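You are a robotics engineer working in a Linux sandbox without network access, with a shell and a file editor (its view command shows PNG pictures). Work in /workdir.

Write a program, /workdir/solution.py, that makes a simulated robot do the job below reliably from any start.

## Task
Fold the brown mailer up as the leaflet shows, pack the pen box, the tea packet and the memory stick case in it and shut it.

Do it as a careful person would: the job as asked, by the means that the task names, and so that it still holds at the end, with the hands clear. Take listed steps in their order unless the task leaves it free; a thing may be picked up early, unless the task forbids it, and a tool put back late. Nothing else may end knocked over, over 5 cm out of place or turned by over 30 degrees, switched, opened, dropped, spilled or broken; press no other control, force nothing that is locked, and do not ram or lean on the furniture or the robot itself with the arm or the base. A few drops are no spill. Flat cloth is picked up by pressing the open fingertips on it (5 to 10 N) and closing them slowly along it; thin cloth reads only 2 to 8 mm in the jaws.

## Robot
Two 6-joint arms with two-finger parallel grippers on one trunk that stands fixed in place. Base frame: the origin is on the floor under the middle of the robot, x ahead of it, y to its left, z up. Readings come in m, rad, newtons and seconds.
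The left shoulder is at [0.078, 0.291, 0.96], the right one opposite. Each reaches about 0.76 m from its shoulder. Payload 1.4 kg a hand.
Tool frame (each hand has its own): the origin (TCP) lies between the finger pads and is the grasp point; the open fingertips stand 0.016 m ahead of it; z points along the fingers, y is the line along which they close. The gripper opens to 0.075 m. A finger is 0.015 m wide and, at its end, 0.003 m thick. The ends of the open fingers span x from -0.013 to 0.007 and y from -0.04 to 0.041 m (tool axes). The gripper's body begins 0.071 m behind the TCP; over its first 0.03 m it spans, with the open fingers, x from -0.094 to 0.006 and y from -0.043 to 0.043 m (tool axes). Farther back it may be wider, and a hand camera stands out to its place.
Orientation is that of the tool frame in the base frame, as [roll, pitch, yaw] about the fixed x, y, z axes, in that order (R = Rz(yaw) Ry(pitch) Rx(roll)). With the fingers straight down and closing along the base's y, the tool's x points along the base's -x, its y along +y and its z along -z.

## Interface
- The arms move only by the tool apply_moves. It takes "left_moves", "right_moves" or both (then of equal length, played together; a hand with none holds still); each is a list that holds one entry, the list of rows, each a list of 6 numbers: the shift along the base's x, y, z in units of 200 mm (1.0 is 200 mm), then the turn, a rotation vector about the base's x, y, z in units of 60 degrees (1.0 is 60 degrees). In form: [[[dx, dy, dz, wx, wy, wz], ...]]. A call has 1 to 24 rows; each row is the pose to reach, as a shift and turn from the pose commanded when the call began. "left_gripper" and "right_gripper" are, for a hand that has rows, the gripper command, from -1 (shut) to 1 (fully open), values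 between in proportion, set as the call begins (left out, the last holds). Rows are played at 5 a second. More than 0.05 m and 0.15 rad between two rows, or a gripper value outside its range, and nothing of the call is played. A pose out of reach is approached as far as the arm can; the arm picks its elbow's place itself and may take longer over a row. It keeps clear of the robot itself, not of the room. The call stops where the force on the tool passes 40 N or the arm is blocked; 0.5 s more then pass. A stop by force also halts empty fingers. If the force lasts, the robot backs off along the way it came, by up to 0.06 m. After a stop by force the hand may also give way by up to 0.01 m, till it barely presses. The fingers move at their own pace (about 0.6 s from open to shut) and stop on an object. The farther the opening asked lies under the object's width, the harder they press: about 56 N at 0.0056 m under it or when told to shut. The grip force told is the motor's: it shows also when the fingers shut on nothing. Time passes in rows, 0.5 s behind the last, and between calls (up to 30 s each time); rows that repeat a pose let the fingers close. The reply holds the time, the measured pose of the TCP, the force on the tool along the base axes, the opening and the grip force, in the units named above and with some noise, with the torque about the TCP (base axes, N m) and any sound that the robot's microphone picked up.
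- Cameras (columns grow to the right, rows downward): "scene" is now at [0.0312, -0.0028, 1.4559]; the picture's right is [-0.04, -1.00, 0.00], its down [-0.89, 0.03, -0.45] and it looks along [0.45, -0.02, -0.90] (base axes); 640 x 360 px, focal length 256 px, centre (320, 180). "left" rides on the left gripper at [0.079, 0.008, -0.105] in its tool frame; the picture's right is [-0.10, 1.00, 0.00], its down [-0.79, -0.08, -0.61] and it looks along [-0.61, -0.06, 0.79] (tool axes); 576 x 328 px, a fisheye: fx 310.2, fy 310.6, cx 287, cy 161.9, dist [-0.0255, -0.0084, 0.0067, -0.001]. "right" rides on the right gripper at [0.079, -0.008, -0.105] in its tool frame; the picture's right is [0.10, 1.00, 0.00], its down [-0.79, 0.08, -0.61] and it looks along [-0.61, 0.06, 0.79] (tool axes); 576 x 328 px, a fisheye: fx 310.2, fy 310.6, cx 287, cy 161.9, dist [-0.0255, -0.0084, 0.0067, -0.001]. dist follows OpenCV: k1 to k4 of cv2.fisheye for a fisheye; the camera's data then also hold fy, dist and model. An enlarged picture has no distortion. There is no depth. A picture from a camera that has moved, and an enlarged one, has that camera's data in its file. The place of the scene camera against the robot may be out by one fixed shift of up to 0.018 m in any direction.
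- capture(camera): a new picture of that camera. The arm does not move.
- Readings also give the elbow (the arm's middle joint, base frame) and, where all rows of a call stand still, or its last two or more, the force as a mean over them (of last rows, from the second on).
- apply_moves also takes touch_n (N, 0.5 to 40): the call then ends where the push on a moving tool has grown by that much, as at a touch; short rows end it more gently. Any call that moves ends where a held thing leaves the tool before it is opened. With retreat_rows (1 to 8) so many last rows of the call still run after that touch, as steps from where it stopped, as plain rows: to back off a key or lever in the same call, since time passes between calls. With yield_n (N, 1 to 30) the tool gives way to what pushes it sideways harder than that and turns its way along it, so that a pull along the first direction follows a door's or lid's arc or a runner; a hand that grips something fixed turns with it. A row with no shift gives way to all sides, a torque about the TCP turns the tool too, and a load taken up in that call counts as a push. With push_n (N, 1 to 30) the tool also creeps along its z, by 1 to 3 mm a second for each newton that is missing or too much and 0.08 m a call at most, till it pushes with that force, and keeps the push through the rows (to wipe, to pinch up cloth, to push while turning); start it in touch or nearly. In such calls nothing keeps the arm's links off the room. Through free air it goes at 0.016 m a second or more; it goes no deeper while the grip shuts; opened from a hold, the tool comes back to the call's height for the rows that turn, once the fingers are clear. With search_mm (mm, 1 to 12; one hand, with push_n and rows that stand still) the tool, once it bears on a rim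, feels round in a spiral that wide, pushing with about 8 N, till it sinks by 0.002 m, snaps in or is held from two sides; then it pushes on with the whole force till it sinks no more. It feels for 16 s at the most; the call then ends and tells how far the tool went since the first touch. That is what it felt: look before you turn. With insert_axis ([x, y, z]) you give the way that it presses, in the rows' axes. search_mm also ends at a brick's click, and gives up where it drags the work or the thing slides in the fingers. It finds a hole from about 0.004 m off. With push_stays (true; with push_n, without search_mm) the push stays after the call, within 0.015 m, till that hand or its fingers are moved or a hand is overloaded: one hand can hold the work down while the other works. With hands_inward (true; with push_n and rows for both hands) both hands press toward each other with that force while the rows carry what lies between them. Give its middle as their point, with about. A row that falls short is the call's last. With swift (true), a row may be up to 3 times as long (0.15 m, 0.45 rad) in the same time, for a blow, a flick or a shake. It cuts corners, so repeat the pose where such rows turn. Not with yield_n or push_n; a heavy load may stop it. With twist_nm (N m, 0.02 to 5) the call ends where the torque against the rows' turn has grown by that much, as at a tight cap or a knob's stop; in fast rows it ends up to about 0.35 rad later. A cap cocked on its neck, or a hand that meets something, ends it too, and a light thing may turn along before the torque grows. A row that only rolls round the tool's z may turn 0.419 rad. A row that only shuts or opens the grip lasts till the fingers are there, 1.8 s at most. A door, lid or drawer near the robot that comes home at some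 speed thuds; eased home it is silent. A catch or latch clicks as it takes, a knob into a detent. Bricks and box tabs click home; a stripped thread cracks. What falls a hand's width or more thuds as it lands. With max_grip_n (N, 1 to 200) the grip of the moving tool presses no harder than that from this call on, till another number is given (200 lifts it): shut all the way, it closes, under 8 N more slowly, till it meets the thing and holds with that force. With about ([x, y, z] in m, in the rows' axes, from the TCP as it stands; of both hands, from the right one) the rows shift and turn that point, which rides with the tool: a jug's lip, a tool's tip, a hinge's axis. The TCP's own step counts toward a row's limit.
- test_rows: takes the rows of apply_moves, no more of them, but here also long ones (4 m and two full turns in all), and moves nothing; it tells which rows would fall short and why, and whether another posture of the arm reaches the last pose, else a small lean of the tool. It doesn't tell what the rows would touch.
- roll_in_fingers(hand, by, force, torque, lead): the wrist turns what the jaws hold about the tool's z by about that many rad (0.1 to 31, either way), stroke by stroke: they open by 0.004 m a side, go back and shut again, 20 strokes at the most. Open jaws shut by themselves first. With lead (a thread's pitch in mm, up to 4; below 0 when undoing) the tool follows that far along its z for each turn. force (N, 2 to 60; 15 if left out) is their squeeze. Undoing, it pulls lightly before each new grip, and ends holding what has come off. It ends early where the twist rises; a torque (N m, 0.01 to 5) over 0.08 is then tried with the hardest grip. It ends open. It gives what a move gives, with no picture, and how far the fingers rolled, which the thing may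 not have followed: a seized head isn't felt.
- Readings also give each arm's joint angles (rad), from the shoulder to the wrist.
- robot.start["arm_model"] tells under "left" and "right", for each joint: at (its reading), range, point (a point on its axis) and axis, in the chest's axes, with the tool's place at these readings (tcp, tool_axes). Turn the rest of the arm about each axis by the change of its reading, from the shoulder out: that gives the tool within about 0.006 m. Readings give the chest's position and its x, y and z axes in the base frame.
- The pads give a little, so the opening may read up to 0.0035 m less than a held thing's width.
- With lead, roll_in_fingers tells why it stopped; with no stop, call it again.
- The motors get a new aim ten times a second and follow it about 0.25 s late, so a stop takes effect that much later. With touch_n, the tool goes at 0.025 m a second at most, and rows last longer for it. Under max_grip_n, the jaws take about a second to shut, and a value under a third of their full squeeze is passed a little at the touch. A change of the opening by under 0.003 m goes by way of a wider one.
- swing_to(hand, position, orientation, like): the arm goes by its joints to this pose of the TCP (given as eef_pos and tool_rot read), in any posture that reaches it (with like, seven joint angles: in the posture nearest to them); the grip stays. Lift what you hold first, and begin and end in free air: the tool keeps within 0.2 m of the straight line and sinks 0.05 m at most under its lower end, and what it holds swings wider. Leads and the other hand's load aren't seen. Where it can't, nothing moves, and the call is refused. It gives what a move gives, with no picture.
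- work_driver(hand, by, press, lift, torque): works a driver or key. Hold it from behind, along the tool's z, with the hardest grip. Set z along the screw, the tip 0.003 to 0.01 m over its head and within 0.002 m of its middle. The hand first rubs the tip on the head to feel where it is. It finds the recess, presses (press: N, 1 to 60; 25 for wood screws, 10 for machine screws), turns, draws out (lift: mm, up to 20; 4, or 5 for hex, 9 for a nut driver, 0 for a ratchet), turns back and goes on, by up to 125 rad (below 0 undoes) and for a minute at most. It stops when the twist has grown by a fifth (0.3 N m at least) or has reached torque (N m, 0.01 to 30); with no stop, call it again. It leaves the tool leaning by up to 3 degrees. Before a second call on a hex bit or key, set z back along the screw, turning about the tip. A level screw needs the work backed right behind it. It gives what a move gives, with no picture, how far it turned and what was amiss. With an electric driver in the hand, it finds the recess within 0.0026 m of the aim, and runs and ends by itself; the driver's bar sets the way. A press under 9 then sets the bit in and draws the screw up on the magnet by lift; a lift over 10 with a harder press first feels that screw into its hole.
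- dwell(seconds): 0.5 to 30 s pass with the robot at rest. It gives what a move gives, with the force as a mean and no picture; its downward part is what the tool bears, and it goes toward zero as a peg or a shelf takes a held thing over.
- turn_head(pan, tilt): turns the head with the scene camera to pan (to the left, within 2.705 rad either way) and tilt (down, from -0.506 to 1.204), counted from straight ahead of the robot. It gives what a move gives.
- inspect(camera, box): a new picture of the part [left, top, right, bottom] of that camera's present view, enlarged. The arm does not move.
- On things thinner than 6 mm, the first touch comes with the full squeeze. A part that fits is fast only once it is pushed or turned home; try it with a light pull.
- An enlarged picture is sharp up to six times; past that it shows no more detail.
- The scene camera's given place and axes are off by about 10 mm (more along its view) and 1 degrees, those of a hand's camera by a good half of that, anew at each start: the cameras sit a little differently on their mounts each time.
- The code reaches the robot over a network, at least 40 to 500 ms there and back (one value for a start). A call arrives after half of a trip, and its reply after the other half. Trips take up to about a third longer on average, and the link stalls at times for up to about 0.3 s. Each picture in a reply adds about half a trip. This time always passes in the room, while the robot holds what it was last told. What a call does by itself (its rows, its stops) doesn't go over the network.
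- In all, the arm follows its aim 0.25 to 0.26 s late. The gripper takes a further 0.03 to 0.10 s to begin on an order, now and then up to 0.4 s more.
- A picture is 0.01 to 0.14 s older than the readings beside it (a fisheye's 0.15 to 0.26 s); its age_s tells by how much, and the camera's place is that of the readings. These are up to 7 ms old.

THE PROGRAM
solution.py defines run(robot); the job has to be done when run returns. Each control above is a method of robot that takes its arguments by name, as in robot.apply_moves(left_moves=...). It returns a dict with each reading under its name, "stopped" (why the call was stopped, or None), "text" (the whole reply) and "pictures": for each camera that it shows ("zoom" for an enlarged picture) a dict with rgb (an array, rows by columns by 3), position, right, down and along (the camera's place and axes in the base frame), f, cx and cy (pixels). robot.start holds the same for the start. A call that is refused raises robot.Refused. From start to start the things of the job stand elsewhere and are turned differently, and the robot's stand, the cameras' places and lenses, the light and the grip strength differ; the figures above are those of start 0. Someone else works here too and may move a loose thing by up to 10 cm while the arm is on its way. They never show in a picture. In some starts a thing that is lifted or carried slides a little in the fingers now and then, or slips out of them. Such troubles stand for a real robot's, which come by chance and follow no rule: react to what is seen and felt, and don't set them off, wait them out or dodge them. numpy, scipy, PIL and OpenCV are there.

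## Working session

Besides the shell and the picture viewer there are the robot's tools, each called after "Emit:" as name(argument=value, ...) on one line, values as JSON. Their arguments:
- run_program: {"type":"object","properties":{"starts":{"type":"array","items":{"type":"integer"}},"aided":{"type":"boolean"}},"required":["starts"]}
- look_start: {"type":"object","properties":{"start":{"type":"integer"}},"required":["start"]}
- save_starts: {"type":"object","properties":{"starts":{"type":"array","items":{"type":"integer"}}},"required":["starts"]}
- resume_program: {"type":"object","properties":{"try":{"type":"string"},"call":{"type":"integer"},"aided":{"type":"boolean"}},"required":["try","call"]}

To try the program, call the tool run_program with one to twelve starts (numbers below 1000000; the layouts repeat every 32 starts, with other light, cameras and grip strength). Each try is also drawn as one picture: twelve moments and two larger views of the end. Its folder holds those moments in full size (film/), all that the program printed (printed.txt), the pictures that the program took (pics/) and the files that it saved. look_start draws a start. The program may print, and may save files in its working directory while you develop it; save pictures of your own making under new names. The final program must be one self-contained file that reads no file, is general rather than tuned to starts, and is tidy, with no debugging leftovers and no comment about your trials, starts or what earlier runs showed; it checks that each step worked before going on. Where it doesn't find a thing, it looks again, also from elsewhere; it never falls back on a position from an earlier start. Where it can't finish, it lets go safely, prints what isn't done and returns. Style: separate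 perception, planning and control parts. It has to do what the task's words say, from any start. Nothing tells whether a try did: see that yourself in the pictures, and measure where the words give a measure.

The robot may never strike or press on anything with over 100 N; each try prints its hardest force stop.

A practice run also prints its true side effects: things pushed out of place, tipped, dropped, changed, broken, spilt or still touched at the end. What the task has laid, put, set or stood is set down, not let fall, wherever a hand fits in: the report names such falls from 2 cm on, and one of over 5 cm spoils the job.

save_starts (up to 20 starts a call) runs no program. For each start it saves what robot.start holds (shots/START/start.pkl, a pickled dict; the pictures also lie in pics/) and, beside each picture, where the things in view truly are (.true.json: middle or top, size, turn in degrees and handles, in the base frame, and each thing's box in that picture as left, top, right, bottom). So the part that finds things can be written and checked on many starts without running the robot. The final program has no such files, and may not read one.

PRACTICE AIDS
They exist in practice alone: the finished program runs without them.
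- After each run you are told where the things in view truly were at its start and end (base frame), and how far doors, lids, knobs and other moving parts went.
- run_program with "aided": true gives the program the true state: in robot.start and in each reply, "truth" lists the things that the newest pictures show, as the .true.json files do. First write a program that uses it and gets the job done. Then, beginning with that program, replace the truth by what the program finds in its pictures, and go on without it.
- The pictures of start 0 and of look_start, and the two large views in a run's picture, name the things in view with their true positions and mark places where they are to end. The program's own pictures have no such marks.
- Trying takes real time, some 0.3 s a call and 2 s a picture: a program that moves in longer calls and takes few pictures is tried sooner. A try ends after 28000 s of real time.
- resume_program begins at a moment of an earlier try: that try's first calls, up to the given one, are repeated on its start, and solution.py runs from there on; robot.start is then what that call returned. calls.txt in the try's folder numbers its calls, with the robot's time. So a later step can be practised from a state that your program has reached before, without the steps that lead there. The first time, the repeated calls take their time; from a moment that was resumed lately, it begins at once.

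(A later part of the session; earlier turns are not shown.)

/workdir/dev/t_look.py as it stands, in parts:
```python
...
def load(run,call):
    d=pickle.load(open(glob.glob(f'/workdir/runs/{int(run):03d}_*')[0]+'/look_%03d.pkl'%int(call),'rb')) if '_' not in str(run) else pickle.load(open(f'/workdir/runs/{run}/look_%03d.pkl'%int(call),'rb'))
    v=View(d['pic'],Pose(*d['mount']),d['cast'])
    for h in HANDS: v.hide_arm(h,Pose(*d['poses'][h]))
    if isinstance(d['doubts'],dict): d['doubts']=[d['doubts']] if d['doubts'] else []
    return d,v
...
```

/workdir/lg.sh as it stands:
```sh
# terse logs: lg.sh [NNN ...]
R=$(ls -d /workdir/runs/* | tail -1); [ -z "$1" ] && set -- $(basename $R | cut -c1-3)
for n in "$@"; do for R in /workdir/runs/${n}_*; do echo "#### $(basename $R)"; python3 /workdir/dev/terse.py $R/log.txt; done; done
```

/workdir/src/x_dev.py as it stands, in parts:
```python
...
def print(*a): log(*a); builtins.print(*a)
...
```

Emit:
run_program(starts=[21,22,6,4,31,12], aided=true)

```text
start 21: the program ran to its end; ended at 175 s after 106 calls; force stops 0; side effects: none; picture: runs/076_start21/film.png
truly, at the start (base frame, m): brown mailer middle [0.467, 0.327, 0.741], turned -76.0 degrees; pen box middle [0.345, 0.013, 0.748], turned 104.0 degrees; brown mailer inside top [0.471, 0.328, 0.743], turned -76.0 degrees; tea packet middle [0.501, -0.125, 0.748], turned 71.0 degrees; memory stick case middle [0.631, -0.142, 0.748], turned 3.0 degrees; brown mailer front wall middle [0.381, 0.306, 0.741], turned to 0.0 degrees (shut 90.0, open 0.0); brown mailer right front ear middle [0.409, 0.193, 0.741], turned to -0.0 degrees (shut 90.0, open 0.0); brown mailer right outer wall middle [0.498, 0.199, 0.741], turned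 to -0.0 degrees (shut 90.0, open 0.0); brown mailer right wall top middle [0.508, 0.161, 0.741], turned to 0.0 degrees (shut 90.0, open 0.0); brown mailer left front ear middle [0.355, 0.42, 0.741], turned to -0.0 degrees (shut 90.0, open 0.0); brown mailer right inner wall middle [0.516, 0.124, 0.741], turned to 0.0 degrees (shut 90.0, open 0.0); brown mailer back wall middle [0.555, 0.348, 0.741], turned to -0.0 degrees (shut 90.0, open 0.0); brown mailer right back ear middle [0.58, 0.235, 0.741], turned to 0.0 degrees (shut 90.0, open 0.0); brown mailer left outer wall middle [0.437, 0.455, 0.741], turned to -0.0 degrees (shut 90.0, open 0.0); brown mailer left wall top middle [0.427, 0.493, 0.741], turned to 0.0 degrees (shut 90.0, open 0.0); brown mailer left back ear middle [0.526, 0.461, 0.741], turned to 0.0 degrees (shut 90.0, open 0.0)
truly, at the end (base frame, m): brown mailer middle [0.468, 0.329, 0.742], turned -76.0 degrees; pen box middle [0.574, -0.221, 0.748], turned 105.0 degrees; brown mailer inside top [0.472, 0.33, 0.743], turned -76.0 degrees; tea packet middle [0.473, -0.221, 0.748], turned 75.0 degrees; memory stick case middle [0.631, -0.142, 0.748], turned 3.0 degrees; brown mailer left front ear middle [0.355, 0.421, 0.742], turned to 0.0 degrees (shut 90.0, open 0.0); brown mailer front wall middle [0.381, 0.308, 0.742], turned to 0.0 degrees (shut 90.0, open 0.0); brown mailer left outer wall middle [0.437, 0.457, 0.742], turned to 0.0 degrees (shut 90.0, open 0.0); brown mailer left wall top middle [0.427, 0.494, 0.742], turned to -0.0 degrees (shut 90.0, open 0.0); brown mailer left inner wall middle [0.418, 0.531, 0.742], turned to -0.0 degrees (shut 90.0, open 0.0); brown mailer left back ear middle [0.526, 0.463, 0.742], turned to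 0.0 degrees (shut 90.0, open 0.0); brown mailer right front ear middle [0.41, 0.195, 0.742], turned to 0.0 degrees (shut 90.0, open 0.0); brown mailer back wall middle [0.555, 0.35, 0.742], turned to -0.0 degrees (shut 90.0, open 0.0); brown mailer right outer wall middle [0.499, 0.201, 0.742], turned to 0.0 degrees (shut 90.0, open 0.0); brown mailer left lid wing middle [0.613, 0.479, 0.742], turned to 0.0 degrees (shut 90.0, open 0.0); brown mailer right wall top middle [0.508, 0.163, 0.742], turned to -0.0 degrees (shut 90.0, open 0.0)
truly, parts that move: brown mailer front wall turns from 90 (shut) to 0 (open) degrees: 0 at the start, 0 to 0 on the way, 0 at the end; brown mailer right front ear turns from 90 (shut) to 0 (open) degrees: -0 at the start, -0 to -0 on the way, 0 at the end; brown mailer right outer wall turns from 90 (shut) to 0 (open) degrees: -0 at the start, -0 to -0 on the way, 0 at the end; brown mailer right wall top turns from 90 (shut) to 0 (open) degrees: 0 at the start, 0 to 0 on the way, -0 at the end; brown mailer left front ear turns from 90 (shut) to 0 (open) degrees: -0 at the start, -0 to -0 on the way, 0 at the end; brown mailer right inner wall turns from 90 (shut) to 0 (open) degrees: 0 at the start, 0 to 0.1 on the way, 0 at the end; brown mailer back wall turns from 90 (shut) to 0 (open) degrees: -0 at the start, -0 to -0 on the way, -0 at the end; brown mailer right back ear turns from 90 (shut) to 0 (open) degrees: 0 at the start, 0 to 0 on the way, 0 at the end
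Stopped: clearing the table: it did not hold. Not done: make room, place blank, fold back ears, fold front wall, fold front ears, crease right side, fold right side, fold left side, pack, bend tuck, bend wings, shut

start 22: the program ran to its end; ended at 686 s after 299 calls; force stops 0; side effects: none; picture: runs/076_start22/film.png
truly, at the start (base frame, m): brown mailer middle [0.396, 0.133, 0.741], turned -107.0 degrees; pen box middle [0.31, -0.288, 0.748], turned -104.0 degrees; brown mailer inside top [0.4, 0.132, 0.743], turned -107.0 degrees; tea packet middle [0.443, -0.337, 0.748], turned -108.0 degrees; memory stick case middle [0.604, -0.339, 0.748], turned 14.0 degrees; brown mailer right front ear middle [0.277, 0.048, 0.741], turned to -0.0 degrees (shut 90.0, open 0.0); brown mailer right outer wall middle [0.357, 0.008, 0.741], turned to -0.0 degrees (shut 90.0, open 0.0); brown mailer right wall top middle [0.346, -0.029, 0.741], turned to 0.0 degrees (shut 90.0, open 0.0); brown mailer right inner wall middle [0.334, -0.066, 0.741], turned to 0.0 degrees (shut 90.0, open 0.0); brown mailer front wall middle [0.311, 0.16, 0.741], turned to 0.0 degrees (shut 90.0, open 0.0); brown mailer right back ear middle [0.446, -0.004, 0.741], turned to 0.0 degrees (shut 90.0, open 0.0); brown mailer back wall middle [0.482, 0.107, 0.741], turned to -0.0 degrees (shut 90.0, open 0.0); brown mailer left front ear middle [0.346, 0.271, 0.741], turned to -0.0 degrees (shut 90.0, open 0.0); brown mailer right lid wing middle [0.532, -0.025, 0.741], turned to 0.0 degrees (shut 90.0, open 0.0); brown mailer left outer wall middle [0.435, 0.259, 0.741], turned to -0.0 degrees (shut 90.0, open 0.0); brown mailer lid middle [0.566, 0.081, 0.741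], turned to -0.0 degrees (shut 90.0, open 0.0)
truly, at the end (base frame, m): brown mailer middle [0.437, 0.027, 0.741], turned -92.0 degrees; pen box middle [0.429, 0.034, 0.751], turned -92.0 degrees; brown mailer inside top [0.441, 0.027, 0.743], turned -92.0 degrees; tea packet middle [0.424, 0.032, 0.767], turned -92.0 degrees; memory stick case middle [0.47, 0.042, 0.751], turned 88.0 degrees; red t-shirt middle [0.48, 0.578, 0.77]; brown mailer left front ear middle [0.411, 0.121, 0.775], turned to 89.5 degrees (shut 90.0, open 0.0); brown mailer left wall top middle [0.44, 0.12, 0.813], turned to 86.3 degrees (shut 90.0, open 0.0); brown mailer left outer wall middle [0.44, 0.123, 0.777], turned to 89.6 degrees (shut 90.0, open 0.0); brown mailer left inner wall middle [0.44, 0.116, 0.778], turned to 93.1 degrees (shut 90.0, open 0.0); brown mailer left lid wing middle [0.45, 0.112, 0.785], turned to 89.1 degrees (shut 90.0, open 0.0); brown mailer left back ear middle [0.474, 0.118, 0.778], turned to 89.4 degrees (shut 90.0, open 0.0); brown mailer right wall top middle [0.434, -0.066, 0.812], turned to 90.9 degrees (shut 90.0, open 0.0); brown mailer right front ear middle [0.404, -0.064, 0.775], turned to 89.5 degrees (shut 90.0, open 0.0); brown mailer right outer wall middle [0.434, -0.069, 0.777], turned to 89.6 degrees (shut 90.0, open 0.0); brown mailer right inner wall middle [0.434, -0.062, 0.777], turned to 88.5 degrees (shut 90.0, open 0.0)
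truly, parts that move: brown mailer right front ear turns from 90 (shut) to 0 (open) degrees: -0 at the start, -75.6 to 172 on the way, 89.5 at the end; brown mailer right outer wall turns from 90 (shut) to 0 (open) degrees: -0 at the start, -0 to 90.5 on the way, 89.6 at the end; brown mailer right wall top turns from 90 (shut) to 0 (open) degrees: 0 at the start, -0.2 to 99.1 on the way, 90.9 at the end; brown mailer right inner wall turns from 90 (shut) to 0 (open) degrees: 0 at the start, 0 to 110.2 on the way, 88.5 at the end; brown mailer front wall turns from 90 (shut) to 0 (open) degrees: 0 at the start, 0 to 160.7 on the way, 90.5 at the end; brown mailer right back ear turns from 90 (shut) to 0 (open) degrees: 0 at the start, 0 to 171 on the way, 89.5 at the end; brown mailer back wall turns from 90 (shut) to 0 (open) degrees: -0 at the start, -0.1 to 87.2 on the way, 83.9 at the end; brown mailer left front ear turns from 90 (shut) to 0 (open) degrees: -0 at the start, -75.6 to 172 on the way, 89.5 at the end

start 6: the program ran to its end; ended at 681 s after 313 calls; force stops 0; side effects: none; picture: runs/076_start6/film.png
truly, at the start (base frame, m): brown mailer middle [0.462, 0.165, 0.741], turned -74.0 degrees; pen box middle [0.371, -0.167, 0.748], turned -88.0 degrees; brown mailer inside top [0.466, 0.166, 0.743], turned -74.0 degrees; tea packet middle [0.491, -0.228, 0.748], turned -125.0 degrees; memory stick case middle [0.643, -0.187, 0.748], turned 27.0 degrees; brown mailer front wall middle [0.376, 0.141, 0.741], turned to 0.0 degrees (shut 90.0, open 0.0); brown mailer right front ear middle [0.409, 0.029, 0.741], turned to -0.0 degrees (shut 90.0, open 0.0); brown mailer left front ear middle [0.346, 0.253, 0.741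], turned to -0.0 degrees (shut 90.0, open 0.0); brown mailer right outer wall middle [0.498, 0.039, 0.741], turned to -0.0 degrees (shut 90.0, open 0.0); brown mailer left outer wall middle [0.426, 0.292, 0.741], turned to -0.0 degrees (shut 90.0, open 0.0); brown mailer right wall top middle [0.508, 0.001, 0.741], turned to 0.0 degrees (shut 90.0, open 0.0); brown mailer left wall top middle [0.416, 0.329, 0.741], turned to 0.0 degrees (shut 90.0, open 0.0); brown mailer back wall middle [0.548, 0.19, 0.741], turned to -0.0 degrees (shut 90.0, open 0.0); brown mailer right inner wall middle [0.519, -0.035, 0.741], turned to 0.0 degrees (shut 90.0, open 0.0); brown mailer left inner wall middle [0.405, 0.366, 0.741], turned to 0.0 degrees (shut 90.0, open 0.0); brown mailer right back ear middle [0.578, 0.077, 0.741], turned to 0.0 degrees (shut 90.0, open 0.0)
truly, at the end (base frame, m): brown mailer middle [0.434, 0.044, 0.741], turned -84.0 degrees; pen box middle [0.423, 0.047, 0.751], turned -84.0 degrees; brown mailer inside top [0.438, 0.045, 0.743], turned -84.0 degrees; tea packet middle [0.422, 0.049, 0.767], turned -84.0 degrees; brown mailer left wall top middle [0.425, 0.137, 0.813], turned to 81.2 degrees (shut 90.0, open 0.0); brown mailer left front ear middle [0.394, 0.133, 0.776], turned to 89.5 degrees (shut 90.0, open 0.0); brown mailer left outer wall middle [0.424, 0.14, 0.777], turned to 89.6 degrees (shut 90.0, open 0.0); brown mailer left inner wall middle [0.425, 0.133, 0.779], turned to 98.2 degrees (shut 90.0, open 0.0); brown mailer left lid wing middle [0.436, 0.13, 0.787], turned to 89.1 degrees (shut 90.0, open 0.0); brown mailer left back ear middle [0.459, 0.14, 0.778], turned to 89.7 degrees (shut 90.0, open 0.0); red t-shirt middle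 [0.53, 0.678, 0.77]; brown mailer tuck flap middle [0.388, 0.04, 0.783], turned to 83.0 degrees (shut 90.0, open 0.0); brown mailer front wall middle [0.379, 0.039, 0.777], turned to 88.3 degrees (shut 90.0, open 0.0); brown mailer right front ear middle [0.412, -0.051, 0.776], turned to 89.5 degrees (shut 90.0, open 0.0); brown mailer right wall top middle [0.443, -0.048, 0.813], turned to 80.9 degrees (shut 90.0, open 0.0); brown mailer lid middle [0.445, 0.045, 0.814], turned to 95.6 degrees (shut 90.0, open 0.0)
truly, parts that move: brown mailer front wall turns from 90 (shut) to 0 (open) degrees: 0 at the start, -0.1 to 150.4 on the way, 88.3 at the end; brown mailer right front ear turns from 90 (shut) to 0 (open) degrees: -0 at the start, -40.8 to 172 on the way, 89.5 at the end; brown mailer left front ear turns from 90 (shut) to 0 (open) degrees: -0 at the start, -40.8 to 172 on the way, 89.5 at the end; brown mailer right outer wall turns from 90 (shut) to 0 (open) degrees: -0 at the start, -0 to 90.6 on the way, 89.6 at the end; brown mailer left outer wall turns from 90 (shut) to 0 (open) degrees: -0 at the start, -0 to 90.5 on the way, 89.6 at the end; brown mailer right wall top turns from 90 (shut) to 0 (open) degrees: 0 at the start, -0.1 to 97.9 on the way, 80.9 at the end; brown mailer left wall top turns from 90 (shut) to 0 (open) degrees: 0 at the start, 0 to 83.8 on the way, 81.2 at the end; brown mailer back wall turns from 90 (shut) to 0 (open) degrees: -0 at the start, -0.2 to 86.6 on the way, 82.6 at the end

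start 4: the program ran to its end; ended at 796 s after 378 calls; force stops 0; side effects: none; picture: runs/076_start4/film.png
truly, at the start (base frame, m): brown mailer middle [0.412, 0.323, 0.741], turned -95.0 degrees; pen box middle [0.358, -0.22, 0.748], turned -166.0 degrees; brown mailer inside top [0.416, 0.322, 0.743], turned -95.0 degrees; tea packet middle [0.413, -0.085, 0.748], turned -91.0 degrees; memory stick case middle [0.608, -0.151, 0.748], turned -104.0 degrees; brown mailer right front ear middle [0.315, 0.214, 0.741], turned to -0.0 degrees (shut 90.0, open 0.0); brown mailer right outer wall middle [0.401, 0.192, 0.741], turned to -0.0 degrees (shut 90.0, open 0.0); brown mailer right wall top middle [0.398, 0.153, 0.741], turned to 0.0 degrees (shut 90.0, open 0.0); brown mailer front wall middle [0.324, 0.331, 0.741], turned to 0.0 degrees (shut 90.0, open 0.0); brown mailer right inner wall middle [0.394, 0.115, 0.741], turned to 0.0 degrees (shut 90.0, open 0.0); brown mailer right back ear middle [0.49, 0.199, 0.741], turned to 0.0 degrees (shut 90.0, open 0.0); brown mailer back wall middle [0.502, 0.315, 0.741], turned to -0.0 degrees (shut 90.0, open 0.0); brown mailer left front ear middle [0.335, 0.446, 0.741], turned to -0.0 degrees (shut 90.0, open 0.0); brown mailer right lid wing middle [0.579, 0.197, 0.741], turned to 0.0 degrees (shut 90.0, open 0.0); brown mailer left outer wall middle [0.424, 0.454, 0.741], turned to -0.0 degrees (shut 90.0, open 0.0); brown mailer lid middle [0.589, 0.307, 0.741], turned to -0.0 degrees (shut 90.0, open 0.0)
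truly, at the end (base frame, m): brown mailer middle [0.396, 0.027, 0.741], turned -104.0 degrees; pen box middle [0.39, 0.04, 0.751], turned -106.0 degrees; brown mailer inside top [0.4, 0.026, 0.743], turned -104.0 degrees; tea packet middle [0.387, 0.032, 0.767], turned -104.0 degrees; memory stick case middle [0.429, 0.024, 0.751], turned -104.0 degrees; brown mailer tuck flap middle [0.357, 0.037, 0.829], turned to 99.4 degrees (shut 90.0, open 0.0); brown mailer lid middle [0.412, 0.023, 0.836], turned to 69.8 degrees (shut 90.0, open 0.0); brown mailer left lid wing middle [0.422, 0.109, 0.812], turned to 88.7 degrees (shut 90.0, open 0.0); brown mailer left wall top middle [0.419, 0.117, 0.813], turned to 81.7 degrees (shut 90.0, open 0.0); brown mailer left back ear middle [0.452, 0.108, 0.778], turned to 89.6 degrees (shut 90.0, open 0.0); brown mailer right lid wing middle [0.379, -0.056, 0.812], turned to 88.7 degrees (shut 90.0, open 0.0); brown mailer right wall top middle [0.373, -0.062, 0.813], turned to 83.7 degrees (shut 90.0, open 0.0); brown mailer left inner wall middle [0.418, 0.113, 0.779], turned to 97.7 degrees (shut 90.0, open 0.0); brown mailer left outer wall middle [0.42, 0.12, 0.777], turned to 89.7 degrees (shut 90.0, open 0.0); brown mailer back wall middle [0.453, 0.013, 0.777], turned to 83.0 degrees (shut 90.0, open 0.0); brown mailer front wall middle [0.344, 0.041, 0.777], turned to 90.9 degrees (shut 90.0, open 0.0)
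truly, parts that move: brown mailer right front ear turns from 90 (shut) to 0 (open) degrees: -0 at the start, -75.3 to 172 on the way, 89.5 at the end; brown mailer right outer wall turns from 90 (shut) to 0 (open) degrees: -0 at the start, -0.1 to 90.5 on the way, 89.6 at the end; brown mailer right wall top turns from 90 (shut) to 0 (open) degrees: 0 at the start, -0.2 to 97.9 on the way, 83.7 at the end; brown mailer front wall turns from 90 (shut) to 0 (open) degrees: 0 at the start, 0 to 160.7 on the way, 90.9 at the end; brown mailer right inner wall turns from 90 (shut) to 0 (open) degrees: 0 at the start, 0 to 110.5 on the way, 95.7 at the end; brown mailer right back ear turns from 90 (shut) to 0 (open) degrees: 0 at the start, 0 to 169.8 on the way, 89.8 at the end; brown mailer back wall turns from 90 (shut) to 0 (open) degrees: -0 at the start, -0.1 to 86.8 on the way, 83 at the end; brown mailer left front ear turns from 90 (shut) to 0 (open) degrees: -0 at the start, -75.3 to 172 on the way, 89.5 at the end
Stopped: tucking the flap in: it did not hold. Not done: shut

start 31: the program ran to its end; ended at 495 s after 217 calls; force stops 0; side effects: none; picture: runs/076_start31/film.png
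truly, at the start (base frame, m): brown mailer middle [0.388, 0.276, 0.741], turned -99.0 degrees; pen box middle [0.354, -0.153, 0.748], turned 30.0 degrees; brown mailer inside top [0.392, 0.275, 0.743], turned -99.0 degrees; tea packet middle [0.603, -0.153, 0.748], turned 172.0 degrees; memory stick case middle [0.564, -0.033, 0.748], turned -86.0 degrees; brown mailer right outer wall middle [0.368, 0.146, 0.741], turned to -0.0 degrees (shut 90.0, open 0.0); brown mailer right front ear middle [0.283, 0.174, 0.741], turned to -0.0 degrees (shut 90.0, open 0.0); brown mailer right wall top middle [0.362, 0.107, 0.741], turned to 0.0 degrees (shut 90.0, open 0.0); brown mailer front wall middle [0.3, 0.289, 0.741], turned to 0.0 degrees (shut 90.0, open 0.0); brown mailer right back ear middle [0.457, 0.147, 0.741], turned to 0.0 degrees (shut 90.0, open 0.0); brown mailer right inner wall middle [0.356, 0.07, 0.741], turned to 0.0 degrees (shut 90.0, open 0.0); brown mailer back wall middle [0.476, 0.262, 0.741], turned to -0.0 degrees (shut 90.0, open 0.0); brown mailer right lid wing middle [0.546, 0.139, 0.741], turned to 0.0 degrees (shut 90.0, open 0.0); brown mailer left front ear middle [0.319, 0.404, 0.741], turned to -0.0 degrees (shut 90.0, open 0.0); brown mailer left outer wall middle [0.408, 0.406, 0.741], turned to -0.0 degrees (shut 90.0, open 0.0); brown mailer lid middle [0.563, 0.249, 0.741], turned to -0.0 degrees (shut 90.0, open 0.0)
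truly, at the end (base frame, m): brown mailer middle [0.341, 0.119, 0.775], turned -99.0 degrees; pen box middle [0.282, -0.182, 0.748], turned 93.0 degrees; brown mailer inside top [0.345, 0.118, 0.773], turned -99.0 degrees; tea packet middle [0.603, -0.156, 0.748], turned 177.0 degrees; memory stick case middle [0.507, -0.187, 0.748], turned -76.0 degrees; brown mailer left inner wall middle [0.374, 0.325, 0.776], turned to -0.0 degrees (shut 90.0, open 0.0); brown mailer left wall top middle [0.368, 0.287, 0.775], turned to 0.2 degrees (shut 90.0, open 0.0); brown mailer left front ear middle [0.35, 0.21, 0.826], turned to 91.5 degrees (shut 90.0, open 0.0); brown mailer left outer wall middle [0.361, 0.249, 0.775], turned to 0.4 degrees (shut 90.0, open 0.0); brown mailer front wall middle [0.315, 0.123, 0.838], turned to 81.3 degrees (shut 90.0, open 0.0); brown mailer left back ear middle [0.431, 0.199, 0.766], turned to 89.2 degrees (shut 90.0, open 0.0); brown mailer left lid wing middle [0.522, 0.202, 0.742], turned to 0.1 degrees (shut 90.0, open 0.0); brown mailer back wall middle [0.418, 0.107, 0.742], turned to 37.8 degrees (shut 90.0, open 0.0); brown mailer right front ear middle [0.321, 0.028, 0.826], turned to 89.1 degrees (shut 90.0, open 0.0); brown mailer right wall top middle [0.353, -0.025, 0.82], turned to 55.3 degrees (shut 90.0, open 0.0); brown mailer right inner wall middle [0.371, 0.004, 0.836], turned to 45.5 degrees (shut 90.0, open 0.0)
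truly, parts that move: brown mailer right outer wall turns from 90 (shut) to 0 (open) degrees: -0 at the start, -0 to 90.5 on the way, 51 at the end; brown mailer right front ear turns from 90 (shut) to 0 (open) degrees: -0 at the start, -76.2 to 172 on the way, 89.1 at the end; brown mailer right wall top turns from 90 (shut) to 0 (open) degrees: 0 at the start, -0.2 to 97.9 on the way, 55.3 at the end; brown mailer front wall turns from 90 (shut) to 0 (open) degrees: 0 at the start, 0 to 160.9 on the way, 81.3 at the end; brown mailer right back ear turns from 90 (shut) to 0 (open) degrees: 0 at the start, 0 to 165.3 on the way, 89 at the end; brown mailer right inner wall turns from 90 (shut) to 0 (open) degrees: 0 at the start, 0 to 78.6 on the way, 45.5 at the end; brown mailer back wall turns from 90 (shut) to 0 (open) degrees: -0 at the start, -0 to 85.9 on the way, 37.8 at the end; brown mailer right lid wing turns from 90 (shut) to 0 (open) degrees: 0 at the start, 0 to 0.1 on the way, 0.1 at the end
Stopped: the mailer does not look as it should. Not done: fold right side, fold left side, pack, bend tuck, bend wings, shut

start 12: the program ran to its end; ended at 703 s after 330 calls; force stops 0; side effects: none; picture: runs/076_start12/film.png
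truly, at the start (base frame, m): brown mailer middle [0.378, 0.087, 0.741], turned -56.0 degrees; pen box middle [0.336, -0.336, 0.748], turned 73.0 degrees; brown mailer inside top [0.381, 0.089, 0.743], turned -56.0 degrees; tea packet middle [0.494, -0.359, 0.748], turned -42.0 degrees; memory stick case middle [0.54, -0.245, 0.748], turned -85.0 degrees; brown mailer front wall middle [0.304, 0.038, 0.741], turned to 0.0 degrees (shut 90.0, open 0.0); brown mailer right front ear middle [0.369, -0.059, 0.741], turned to -0.0 degrees (shut 90.0, open 0.0); brown mailer left front ear middle [0.24, 0.135, 0.741], turned to -0.0 degrees (shut 90.0, open 0.0); brown mailer right outer wall middle [0.451, -0.022, 0.741], turned to -0.0 degrees (shut 90.0, open 0.0); brown mailer left outer wall middle [0.305, 0.197, 0.741], turned to -0.0 degrees (shut 90.0, open 0.0); brown mailer right wall top middle [0.472, -0.055, 0.741], turned to 0.0 degrees (shut 90.0, open 0.0); brown mailer left wall top middle [0.284, 0.229, 0.741], turned to -0.0 degrees (shut 90.0, open 0.0); brown mailer back wall middle [0.453, 0.137, 0.741], turned to -0.0 degrees (shut 90.0, open 0.0); brown mailer right inner wall middle [0.494, -0.086, 0.741], turned to 0.0 degrees (shut 90.0, open 0.0); brown mailer right back ear middle [0.516, 0.039, 0.741], turned to 0.0 degrees (shut 90.0, open 0.0); brown mailer left back ear middle [0.387, 0.233, 0.741], turned to 0.0 degrees (shut 90.0, open 0.0)
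truly, at the end (base frame, m): brown mailer middle [0.43, 0.03, 0.741], turned -93.0 degrees; pen box middle [0.424, 0.032, 0.751], turned 85.0 degrees; brown mailer inside top [0.434, 0.029, 0.743], turned -93.0 degrees; tea packet middle [0.416, 0.042, 0.767], turned 83.0 degrees; memory stick case middle [0.414, 0.034, 0.783], turned -96.0 degrees; red t-shirt middle [0.48, 0.578, 0.77]; brown mailer left front ear middle [0.404, 0.124, 0.776], turned to 89.5 degrees (shut 90.0, open 0.0); brown mailer left wall top middle [0.435, 0.122, 0.813], turned to 82.8 degrees (shut 90.0, open 0.0); brown mailer left outer wall middle [0.435, 0.126, 0.777], turned to 89.6 degrees (shut 90.0, open 0.0); brown mailer left inner wall middle [0.435, 0.118, 0.778], turned to 96.6 degrees (shut 90.0, open 0.0); brown mailer left lid wing middle [0.445, 0.114, 0.787], turned to 89.1 degrees (shut 90.0, open 0.0); brown mailer left back ear middle [0.469, 0.12, 0.778], turned to 89.4 degrees (shut 90.0, open 0.0); brown mailer right wall top middle [0.425, -0.063, 0.813], turned to 86.8 degrees (shut 90.0, open 0.0); brown mailer right front ear middle [0.394, -0.061, 0.776], turned to 89.5 degrees (shut 90.0, open 0.0); brown mailer right outer wall middle [0.425, -0.066, 0.777], turned to 89.6 degrees (shut 90.0, open 0.0); brown mailer front wall middle [0.375, 0.033, 0.777], turned to 88.2 degrees (shut 90.0, open 0.0)
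truly, parts that move: brown mailer front wall turns from 90 (shut) to 0 (open) degrees: 0 at the start, 0 to 158.6 on the way, 88.2 at the end; brown mailer right front ear turns from 90 (shut) to 0 (open) degrees: -0 at the start, -68.9 to 172 on the way, 89.5 at the end; brown mailer left front ear turns from 90 (shut) to 0 (open) degrees: -0 at the start, -68.9 to 172 on the way, 89.5 at the end; brown mailer right outer wall turns from 90 (shut) to 0 (open) degrees: -0 at the start, -0 to 90.5 on the way, 89.6 at the end; brown mailer left outer wall turns from 90 (shut) to 0 (open) degrees: -0 at the start, -0 to 90.5 on the way, 89.6 at the end; brown mailer right wall top turns from 90 (shut) to 0 (open) degrees: 0 at the start, -0.2 to 97.9 on the way, 86.8 at the end; brown mailer left wall top turns from 90 (shut) to 0 (open) degrees: -0 at the start, -0 to 88.6 on the way, 82.8 at the end; brown mailer back wall turns from 90 (shut) to 0 (open) degrees: -0 at the start, -0.1 to 86.6 on the way, 83.1 at the end
```

```bash
cd /workdir; sh lg.sh
```

```text
#### 076_start12
M[-2.5 -1.7] [0. 0.] [sur:11] [mroo:11] M[-2.5 -2.8] [ 0. -1.6] [pbla:37] Rbe104 Lbe93/94 [fbear:68] FW22/23 FW88/88 [ffwal:94] Rfe100/96 Lfe95/95 [ffear:122] Row47/45 [crsid:138] BW86/86 BW86/86 click*2 Row89 BW83 [frsid:183] Low47 click*2 Low89/90 BW83 [flsid:216] off-10/-10 [pac:261] lid1 tuck48 [btuc:275] lid35 tuck48/46 Lw86/87 Rw90/86 [bwin:295]
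  !! 296 tuck_in:20 left hand out of reach: row 17 (row 17: joint 4 at its end (1 is at the shoulder); short by 0.006 m and 0.035 rad)
  !! 308 rest:6 left hand out of reach: row 1 (row 1: joint 4 at its end (1 is at the shoulder); short by 0.013 m and 0.017 rad)
lid56/66 tuck66/97 lid55 tuck67/94 lid57 tuck49 [shu:330]
END FW=88 BW=83 Lw=89 lid=96 tuck=83 Rw=89 p[-2 -6 11] t[-11 -15 27] m[ -3 -16 43]
#### 076_start21
M[-3.9 8.6] [0. 0.] [sur:11] p?
  !! 21 rest:6 right hand out of reach: row 2 (row 2: joint 4 at its end (1 is at the shoulder); short by 0.024 m and 0.0 rad)
24 things t@501,-125 e-9,11,1
46 things t@473,-222 e-9,12,3
58 things t@473,-223 e-9,11,4
70 things t@473,-222 e-9,12,5
81 things t@473,-224 e-9,12,4
Stopped: clearing the table: it did not hold. Not done: make room, place blank, fold back ears, fold front wall, fold front ears, crease right side, f
END FW=0 Rfe=0 Row=0 Rwt=-0 Lfe=0 Riw=0 BW=-0 Rbe=0 Low=0 Lwt=-0 Lbe=0 Liw=-0 Lw=0 Rw=0 p[559 -30 8] t[ 535 -128 8] m[496 44 8]
#### 076_start22
M[-6.3 6.8] [0. 0.]
11 things p@310,-288 e-10,11,0 t@443,-337 e-13,10,-2 m@604,-339 e-10,6,0
[sur:11] [mroo:11] M[-4.4 1.3] [ 0.7 -6. ] [pbla:31] Rbe103 Lbe93/95 [fbear:62] FW22/23 FW90/89 [ffwal:88] Rfe99/96 Lfe100/95 [ffear:116] Row48/45 [crsid:132] BW87/87 BW87/87 click*2 Row89 BW84 [frsid:177] Low49 click*2 Low89/90 BW84 [flsid:210] p? off8/7
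228 things t@443,-337 e-13,6,2
[pac:253] lid-1 tuck49 [btuc:267] lid33 tuck51 Lw86/86 Rw87/86 [bwin:277] lid53 tuck63 lid57 tuck45 [shu:299]
END FW=90 BW=84 Rw=89 lid=97 Lw=89 tuck=82 p[-7 -8 11] t[ -5 -13 27] m[-16 32 11]
#### 076_start31
M[-1.8 -1. ] [0. 0.] [sur:11] m? [mroo:33] M[-3.1 -2.7] [ 0.3 -4. ] [pbla:59] Rbe90 Lbe92/93 [fbear:91] FW20/24 (104 q0.97 e-3,-3  @391,48,-91 T2) FW89/89 [ffwal:117] Rfe100/96 Lfe96/96 [ffear:145] Row46/45 [crsid:161] BW86/85 BW86/85 Row74 BW90/38 (212 q0.46 e28,-33  @341,119,-99 T38) Row74 BW90/38 (213 q0.52 e28,-33  @341,119,-99 T38)
  HITCH 213 the mailer does not look as it should
Stopped: the mailer does not look as it should. Not done: fold right side, fold left side, pack, bend tuck, bend wings, shut
END Row=51 Rwt=55 FW=81 Riw=46 BW=38 Rw=0 Lfe=92 Low=0 lid=-0 Lwt=0 Liw=-0 Lw=0 tuck=1 p[307 -11 8] t[231 302 8] m[276 212 8]
#### 076_start4
M[-3.3 3.8] [0. 0.] [sur:11]
13 things p@358,-220 e-33,0,0
p?
38 things m@608,-151 e-7,5,-8
[mroo:47] M[-5.4 0.8] [ 0.7 -6. ] [pbla:79] Rbe100 Lbe93/94 [fbear:110] FW17/21 (123 q0.98 e-5,1  @397,43,-91 T2) FW88/88 (136 q0.99 e-6,1  @395,44,-91 T1) [ffwal:136] Rfe99/96 Lfe94/94 [ffear:164] Row48/45 [crsid:180] BW86/86 BW86/86 click*2 Row89 BW83 [frsid:225] Low50 click*2 Low89/90 BW83 [flsid:258] off-12/-14 t? [pac:301] lid-1 tuck45 [btuc:324] lid35 tuck43/42 Lw86/87 Rw90/87 [bwin:334]
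  !! 335 tuck_in:20 left hand out of reach: row 16 (row 16: joint 4 at its end (1 is at the shoulder); short by 0.006 m and 0.035 rad)
  !! 346 tuck_in:33 left hand out of reach: row 4 (row 4: joint 4 at its end (1 is at the shoulder); short by 0.017 m and 0.0 rad)
  !! 347 rest:6 left hand out of reach: row 1 (row 1: joint 4 at its end (1 is at the shoulder); short by 0.033 m and 0.0 rad)
lid56/66 tuck60/100 (348 q0.82 e-6,-1  @427,22,-102)
  !! 349 tuck_in:20 left hand out of reach: row 3 (row 3: joint 4 at its end (1 is at the shoulder); short by 0.012 m and 0.017 rad)
  !! 359 tuck_in:33 left hand out of reach: row 6 (row 6: joint 4 at its end (1 is at the shoulder); short by 0.009 m and 0.0 rad)
  !! 360 rest:6 left hand out of reach: row 1 (row 1: joint 4 at its end (1 is at the shoulder); short by 0.03 m and 0.0 rad)
lid56/64 tuck51/100
  !! 362 tuck_in:20 left hand out of reach: row 2 (row 2: joint 4 at its end (1 is at the shoulder); short by 0.025 m and 0.017 rad)
  !! 373 rest:6 left hand out of reach: row 1 (row 1: joint 4 at its end (1 is at the shoulder); short by 0.025 m and 0.0 rad)
lid56/70 tuck48/99
Stopped: tucking the flap in: it did not hold. Not done: shut
  !! 377 withdraw:7 left hand out of reach: row 1 (row 1: joint 4 at its end (1 is at the shoulder); short by 0.009 m and 0.0 rad)
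  !! 378 rest:6 left hand out of reach: row 1 (row 1: joint 4 at its end (1 is at the shoulder); short by 0.032 m and 0.0 rad)
END FW=91 BW=83 Rw=89 lid=70 Lw=89 tuck=99 p[-11 -9 11] t[ -3 -10 27] m[-5 33 11]
#### 076_start6
M[-6.2 5.1] [0. 0.] [sur:11] [mroo:22] M[-5.5 3.3] [ 3.2 -5.8] [pbla:42] Rbe102 Lbe89/90 [fbear:73] FW25/25 FW86/86 [ffwal:99] Rfe97/96 Lfe94/95 [ffear:127] Row50/45 [crsid:143] BW86/86 BW86/86 click*2 Row89 BW82 [frsid:188] Low47 click*2 Low89/90 BW82 [flsid:222] p? off8/8 [pac:267] lid1 tuck46 [btuc:281] lid36/36 tuck44/42 Lw86/87 Rw89 [bwin:291] lid59/72 tuck67/96 lid59 tuck66/83 [shu:313]
END FW=88 BW=83 Lw=89 lid=96 Rw=89 tuck=83 p[ -4 -11 11] t[ -6 -11 27] m[-16 -9 43]
```

```bash
cd /workdir; awk '$1>=180 && $1<=212' runs/076_start31/moves.txt | cut -c1-150; echo; awk '$1>=186 && $1<=200' runs/076_start4/moves.txt | grep -c . ; grep "roll:1" runs/076_start{4,22,6,12}/moves.txt | cut -c10-130 | grep " r\[" 
```

```text
180 hold_back_wall_up:15 l[93 41 48] F[ 0.3 -2.4  2.6] w2.1 R3 BW=85 @383,50,-93
181 hold_back_wall_up:21 l[95 37 43] F[  2.8  -1.3 -12.1] w2.1 R15  @382,50,-93
182 unpin:3 r[ 42 -15  37] F[ 0.6 -0.4  1.7] w0.1 R1  @382,50,-93
183 rest:6 r[ 481 -104  173] F[-0.2 -0.1  0.9] w0.1 R2 tuck=1 @382,50,-93
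184 look q0.91 BW 86/85 e-3,-3,0.4  @382,50,-93
185 look q0.93 BW 86/85 e-3,-3,0.4  @382,50,-93
186 roll:10 r[246  -1  68] F[-1.2  2.1 -3.9] w74.7 R2  @382,50,-93
187 roll:12 r[112  -1 114] F[-1.7  0.4 -1.5] w74.6 R4 Row=90 Rwt=15 Riw=13 @383,50,-93
188 roll:19 r[81 -1 75] F[-0.7  0.3 -2.4] w74.7 R3 Rwt=59 Rbe=92 @383,50,-93
189 roll:19 r[81 -1 50] F[ 0.6 -0.3 -1.3] w62.1 R1 Rwt=97 Rbe=91 @383,50,-93
190 roll:19 r[85  2 35] F[ 1.2  0.  -2. ] w45.9 R3 Rfe=93 Rwt=98 Rbe=90 Riw=38 @382,50,-93
191 roll:19 r[91  2 29] F[ 1.2  0.3 -2.3] w28.4 R3 Rfe=92 Riw=60 @383,50,-93
192 roll:25 r[90 20 25] F[-0.   4.  -3.5] w28.1 R3  @383,50,-92
193 roll:26 r[93 20 25] F[-0.4  3.9 -3.7] w20.1 R6 Row=89 Rfe=89 Rwt=89 Riw=77 @384,50,-92
194 roll:27 r[93 20 25] F[-0.4  3.9 -3.8] w20.7 R5 Rwt=88 Riw=78 @384,50,-92
195 roll:28 r[93 21 23] F[ -2.2   7.7 -12.2] w21.2 R11  @384,50,-92
196 roll:30 r[92 25 12] F[  0.    3.6 -12.5] w24.3 R14  @384,50,-92
197 roll:30 r[92 25 12] F[  0.    3.6 -12.5] w24.3 R14  @384,50,-92
198 roll:30 r[92 25 12] F[  0.    3.6 -12.5] w24.3 R15  @384,50,-92
199 roll:30 r[93 24 11] F[  0.2   4.9 -19.8] w24.3 R23  @384,50,-92
200 roll:30 r[93 24 11] F[  0.2   4.9 -19.8] w24.3 R23  @384,50,-92
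201 roll:30 r[93 24 11] F[  0.2   4.9 -19.8] w24.3 R23  @384,50,-92
202 roll:30 r[97 20  5] F[  0.7   5.3 -25.3] w24.3 R29  @384,50,-92
203 roll:33 r[92 25 12] F[ -0.2   4.9 -17.3] w24.0 R21  @384,50,-92
204 roll:34 r[91 26 13] F[ 0.   0.3 -0.6] w24.0 R2  @384,50,-92
205 roll:35 r[90 27 23] F[ 0.9 -0.6  2.2] w26.2 R2 Riw=74 @384,51,-92
206 roll:36 r[92  6 97] F[ 0.5 -1.1  1.9] w25.9 R2 Row=51 Rwt=56 Riw=46 Lbe=89 @381,53,-94
207 rest:6 r[480 -99 173] F[0.1 0.  1.1] w25.9 R2 BW=86 @381,53,-94
208 let_go:3 l[95 38 48] F[-0.1  0.4 -1.3] w2.0 R2  @381,52,-95
209 let_go:4 l[95 37 48] F[-0.1  0.6 -1.5] w30.1 R1 BW=38 lid=-0 @381,52,-94 T16
210 let_go:5 l[96 -6 85] F[ 0.8 -3.6  3.9] w30.1 R2 FW=84 @380,52,-93 T16
211 rest:6 l[ 372 -141  173] F[0.6 0.3 1. ] w30.1 R3 FW=81 Lfe=92 @341,119,-99 T38
212 look q0.46 Row 74/? BW 90/38 e28,-33,0.0  @341,119,-99 T38

15
start4/moves.txt:205 roll:10 r[244   2  71] F[-1.3  2.3 -4.5] w74.4 R3  @390,49,-93
start4/moves.txt:206 roll:12 r[114  -1 114] F[-2.   0.3 -1.5] w74.5 R4 Row=90 Rwt=18 Riw=12 @390,49,-93
start4/moves.txt:207 roll:19 r[84 -2 73] F[-0.8  0.1 -1.8] w74.6 R4 Rwt=68 @390,49,-93
start4/moves.txt:208 roll:19 r[81 -2 51] F[ 0.1  0.5 -2.8] w61.5 R3 Rwt=96 Riw=17 @390,49,-93
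start4/moves.txt:209 roll:19 r[85  1 35] F[ 1.2  0.  -2. ] w45.5 R2 Rfe=90 Row=89 Rwt=98 Riw=42 Rbe=90 @390,49,-93
start4/moves.txt:210 roll:19 r[90  2 28] F[ 1.4  0.2 -1.7] w27.9 R1 Riw=61 @390,49,-93
start22/moves.txt:157 roll:10 r[245   2  69] F[-0.7  1.3 -2.7] w74.4 R3  @390,48,-91
start22/moves.txt:158 roll:12 r[114  -2 115] F[-2.1  0.7 -2.1] w74.5 R3 Row=90 Rwt=18 Riw=13 BW=87 Rw=1 @390,48,-91
start22/moves.txt:159 roll:19 r[85 -3 73] F[-1.4  0.5 -2.5] w74.6 R3 Rwt=74 @390,48,-91
start22/moves.txt:160 roll:19 r[81 -2 53] F[-0.3  1.  -3.9] w61.5 R3 Rwt=99 Riw=17 @390,48,-91
start22/moves.txt:161 roll:19 r[84  0 35] F[ 1.3  0.5 -2.3] w45.4 R3 Riw=45 @390,48,-91
start22/moves.txt:162 roll:19 r[88  2 29] F[ 1.7  0.3 -1.8] w27.9 R1 Rfe=94 Riw=62 Rbe=93 @390,48,-91
start6/moves.txt:168 roll:10 r[245   2  70] F[-1.1  2.  -3.9] w75.0 R1  @392,48,-91
start6/moves.txt:169 roll:12 r[113  -1 113] F[-1.7  0.  -0.9] w74.9 R4 Row=91 Rwt=22 Riw=11 Rw=1 @392,48,-91
start6/moves.txt:170 roll:19 r[85 -2 73] F[-1.4  0.3 -2.4] w75.0 R2 Rwt=76 Riw=12 @392,48,-91
start6/moves.txt:171 roll:19 r[79 -1 51] F[ 0.4  0.1 -2.2] w62.1 R2 Rwt=97 Riw=21 @392,48,-91
start6/moves.txt:172 roll:19 r[85  1 35] F[ 1.   0.3 -2.3] w46.2 R4 Rfe=94 Riw=46 Rbe=94 @392,48,-91
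start6/moves.txt:173 roll:19 r[91  1 29] F[ 1.5  0.5 -2.1] w28.3 R2 Rfe=90 Row=90 Rwt=98 Riw=64 Rbe=90 @392,48,-91
start12/moves.txt:163 roll:10 r[243   0  67] F[ 0.4  0.1 -0.2] w74.7 R2  @388,50,-90
start12/moves.txt:164 roll:12 r[111   1 113] F[-1.2 -0.4 -0.2] w74.7 R5 Row=90 Rwt=16 Riw=12 Rw=1 @388,50,-90
start12/moves.txt:165 roll:19 r[80  2 76] F[-0.3 -0.3 -1.7] w74.8 R2 Rwt=58 Riw=14 @388,50,-90
start12/moves.txt:166 roll:19 r[79  1 51] F[ 0.7 -0.4 -1.5] w61.9 R3 Rwt=93 @388,50,-90
start12/moves.txt:167 roll:19 r[83  3 36] F[ 1.5 -0.1 -1.7] w45.6 R2 Rfe=91 Rwt=97 Riw=35 @388,50,-90
start12/moves.txt:168 roll:19 r[90  3 29] F[ 1.3  0.3 -2.2] w27.9 R2 Rfe=90 Riw=58 Rbe=92 @388,50,-90
```

```bash
cd /workdir && awk '$1>=301 && $1<=348' runs/076_start4/moves.txt | cut -c1-170; echo; grep "things\|set_down:2" runs/076_start21/moves.txt | cut -c1-130 | head -14; python3 -c "
import pickle
for s in (21,4,31,12,22,6):
    import glob; print(s,pickle.load(open(sorted(glob.glob(f'runs/076_start{s}/state_*.pkl'))[0],'rb'))['table'][:2])"
```

```text
301 look q0.98 e-6,1,-0.3  @372,33,-91
302 pinch_front_wall:3 l[ 48 -51  45] F[-0.9  0.2 -1.9] w44.8 R2  @372,33,-91
303 pinch_front_wall:3 l[ 48 -52  44] F[-0.4  0.  -1. ] w2.4 R2  @372,33,-92
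304 pinch_front_wall:7 l[ 51 -56  41] F[  0.9   0.4 -12. ] w2.3 R16  @391,37,-92
305 look q0.90 e-6,0,-0.3  @391,37,-92
306 let_go:3 l[ 49 -51  43] F[ 0.1  0.3 -1. ] w2.3 R3  @391,37,-92
307 let_go:4 l[ 49 -51  43] F[ 0.1  0.2 -0.8] w30.2 R1  @391,37,-92
308 let_go:5 l[ 84 -52  85] F[ 1.8 -1.   4.1] w30.2 R1  @391,37,-92
309 rest:6 l[ 387 -141  173] F[ 0.  -0.2  0.7] w30.2 R2  @391,37,-92
310 look q0.97 e-6,1,-0.4  @391,37,-92
311 take_wings:4 l[132  69 125] F[ 0.2 -0.2  0.8] w44.7 R5  @391,37,-92
312 take_wings:5 l[132  70 125] F[ 0.4 -0.4  1. ] w2.1 R1 lid=-2 Lw=-2 @388,37,-91
313 crease_tuck:4 l[133  66 124] F[ 0.5 -1.1 -2.3] w2.1 R4 lid=-1 @387,36,-90
314 crease_tuck:19 r[  2  67 223] F[-1.2  0.5 -1.3] w65.1 R1  @386,36,-90
315 crease_tuck:20 r[  1  69 223] F[-0.6 -0.  -0.9] w1.9 R1 Lw=-0 tuck=15 @381,39,-93
316 crease_tuck:22 r[  0  43 179] F[ 0.3 -0.7  0.3] w1.9 R2 l[132  73 121] F[ 0.9 -0.9 -1.6] w2.1 R6 lid=-6 tuck=97 @381,40,-93 T1
317 crease_tuck:23 r[  1  44 210] F[-0.5 -0.3 -0.4] w1.9 R2 l[133  65 123] F[ 0.5 -0.8 -2.3] w2.1 R4 lid=-1 tuck=53 @380,40,-94
318 crease_tuck:24 r[ -1  43 209] F[-0.2  0.  -0.4] w36.2 R1 tuck=48 @380,40,-94
319 crease_tuck:25 r[ 36  16 238] F[ 0.9 -0.9  0.4] w36.2 R3  @380,40,-94
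320 let_go:3 l[134  65 124] F[-0.1 -0.1 -0.2] w2.1 R2  @380,40,-94
321 let_go:4 l[134  65 124] F[-0.2 -0.  -0.3] w40.1 R2  @380,40,-94
322 let_go:5 l[173  68 156] F[-0.1  0.2 -0.9] w40.1 R5  @380,40,-94
323 rest:6 r[ 471 -107  175] F[ 0.3  0.1 -0.3] w36.2 R2 l[ 386 -140  173] F[ 0.1 -0.2  0.7] w40.1 R1  @380,40,-94
324 look q0.97 lid -1/? tuck 45/? e-6,2,0.0  @380,40,-94
325 take_wings:4 r[131  70 132] F[-0.6  0.3 -1.2] w45.0 R0 l[132  72 124] F[ 0.3 -0.2  1. ] w45.1 R3  @380,40,-94
326 take_wings:5 r[131  69 131] F[-0.5  0.4 -1. ] w2.0 R1 l[131  74 125] F[ 0.6 -0.8  1.2] w2.2 R1 Rw=-2 Lw=2 @374,43,-97
327 wings_in:12 r[135 107  91] F[-1.7  1.3 -3. ] w2.3 R2 l[128 109 103] F[ 0.3  1.1 -4.4] w2.0 R7 Rw=0 Lwt=82 Liw=98 @475,28,-96
328 wings_in:14 r[ 96  97 123] F[-1.1 -5.6 -0.6] w2.3 R7 l[ 73  87 129] F[ 1.4  2.5 -5.1] w2.3 R9 Rw=95 Lw=88 @447,26,-94 T6
329 wings_in:16 r[ 95  75 104] F[-2.5  0.8 -4.5] w2.1 R4 l[ 73  74 111] F[ 1.5  1.6 -4.5] w2.3 R4 Rw=92 Lw=94 @453,25,-98
330 wings_in:17 r[ 89  73 103] F[-1.5  2.1 -1.4] w12.3 R1 l[ 83  73 100] F[ 0.3 -0.9  0.6] w12.4 R1 Rw=87 Lw=87 @452,31,-98
331 wings_in:18 r[ 87  45 104] F[-0.4  0.2  0.1] w12.3 R2 l[ 85  46 102] F[ 0.2 -2.8  1.6] w12.4 R2  @448,33,-101
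332 wings_in:20 r[163 -42 149] F[ 0.5 -0.1  0.5] w12.2 R4 l[164 -40 150] F[ 0.1 -0.2  0.2] w12.4 R4  @448,33,-101
333 rest:6 r[ 478 -161  177] F[ 0.2  0.1 -1.8] w12.2 R3 l[ 377 -218  174] F[ 0.5 -0.3  0.4] w12.4 R1 tuck=42 @448,33,-101
334 look q0.98 lid 35/? tuck 43/42 Lw 86/87 Rw 90/87 e-7,0,-0.0  @448,33,-101
336 tuck_in:20 l[-15  55  56] F[-0.   3.6 -1.4] w0.0 R6 lid=38 @427,21,-102
337 tuck_in:22 r[  1  -4 206] F[-0.8  0.7 -1.4] w57.8 R3  @425,22,-101
338 tuck_in:23 r[  1 -24 166] F[-0.4  0.5 -0.8] w57.8 R3 l[-16  56  54] F[ 0.4  3.1 -0.7] w0.0 R6 Rw=88 lid=45 Lw=88 tuck=60 @425,22,-101
339 tuck_in:24 r[  2 -24 146] F[-1.4  3.2 -3.3] w57.8 R2 l[-18  54  63] F[-0.2  2.6 -2.6] w0.0 R8 lid=51 tuck=80 @427,22,-102
340 tuck_in:25 r[  2 -10 130] F[-1.1  4.  -3.3] w57.7 R6 l[-18  53  62] F[-0.1  1.2 -2.3] w0.0 R2 tuck=108 @427,22,-102
341 tuck_in:26 r[  1  -3 118] F[-0.7  4.  -2.9] w57.8 R8 l[-18  53  63] F[-0.1  1.  -2.5] w0.0 R5 tuck=119 @427,22,-102
342 tuck_in:27 r[ 1 -8 83] F[ 0.1  1.3 -3. ] w57.9 R4 l[-18  54  63] F[-0.1  2.6 -2.5] w0.0 R2 lid=67 tuck=125 @427,22,-102
343 tuck_in:30 r[  1 -11  89] F[ 0.3 -0.5 -2.9] w58.0 R4 l[-18  54  63] F[-0.1  3.6 -2.4] w0.0 R5 tuck=120 @427,22,-102
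344 tuck_in:30 r[  2 -18  92] F[-0.  -0.8 -2.7] w75.1 R4 l[-17  55  63] F[-0.3  3.6 -2.5] w0.0 R2 lid=66 tuck=100 @427,22,-102
345 tuck_in:32 r[ 25 -30 158] F[ 0.8 -0.   1.3] w75.1 R4  @427,22,-102
346 tuck_in:33 l[ 13 116  98] F[-0.  0.  0.] w0.0 R5  @427,22,-102
347 rest:6 r[ 24 -31 159] F[0. 0. 0.] w75.1 R4 l[15 99 69] F[-0.  0.  0.] w0.0 R16  @427,22,-102
348 look q0.82 lid 56/66 tuck 60/100 e-6,-1,0.3  @427,22,-102

11 things p@345,13 e-3,9,0 t@501,-125 e-5,11,-3 m@631,-142 e-1,10,-1
13 things p none
18 set_down:2 r[563 -24   1] F[ 0.2  0.5 -2.7] w41.8 R5  @468,329,-76
22 things p@574,-221 e-6,11,1 t@501,-125 e-5,11,-3 m@631,-142 e1,10,-1
24 things t@501,-125 e-9,11,1
29 set_down:2 r[ 539 -121    3] F[ 0.1  0.6 -3. ] w50.7 R4  @468,329,-76
33 things p@574,-221 e-6,11,1 t@473,-220 e-5,10,1 m@631,-142 e-1,10,-1
35 things t@473,-220 e-7,12,1
40 set_down:2 r[ 539 -120    2] F[ 0.2  0.4 -2.7] w50.6 R4  @468,329,-76
44 things p@574,-221 e-6,11,1 t@473,-222 e-5,12,3 m@631,-142 e-1,10,-1
46 things t@473,-222 e-9,12,3
51 set_down:2 r[ 539 -119    1] F[ 0.3  0.2 -2.4] w50.3 R3  @468,329,-76
56 things p@574,-221 e-6,11,1 t@473,-223 e-5,11,4 m@631,-142 e-1,10,-1
58 things t@473,-223 e-9,11,4
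21 (np.float64(294.0), np.float64(-326.0))
4 (np.float64(243.0), np.float64(-332.0))
31 (np.float64(246.0), np.float64(-335.0))
12 (np.float64(243.0), np.float64(-536.9))
22 (np.float64(240.0), np.float64(-527.0))
6 (np.float64(288.0), np.float64(-431.0))
```

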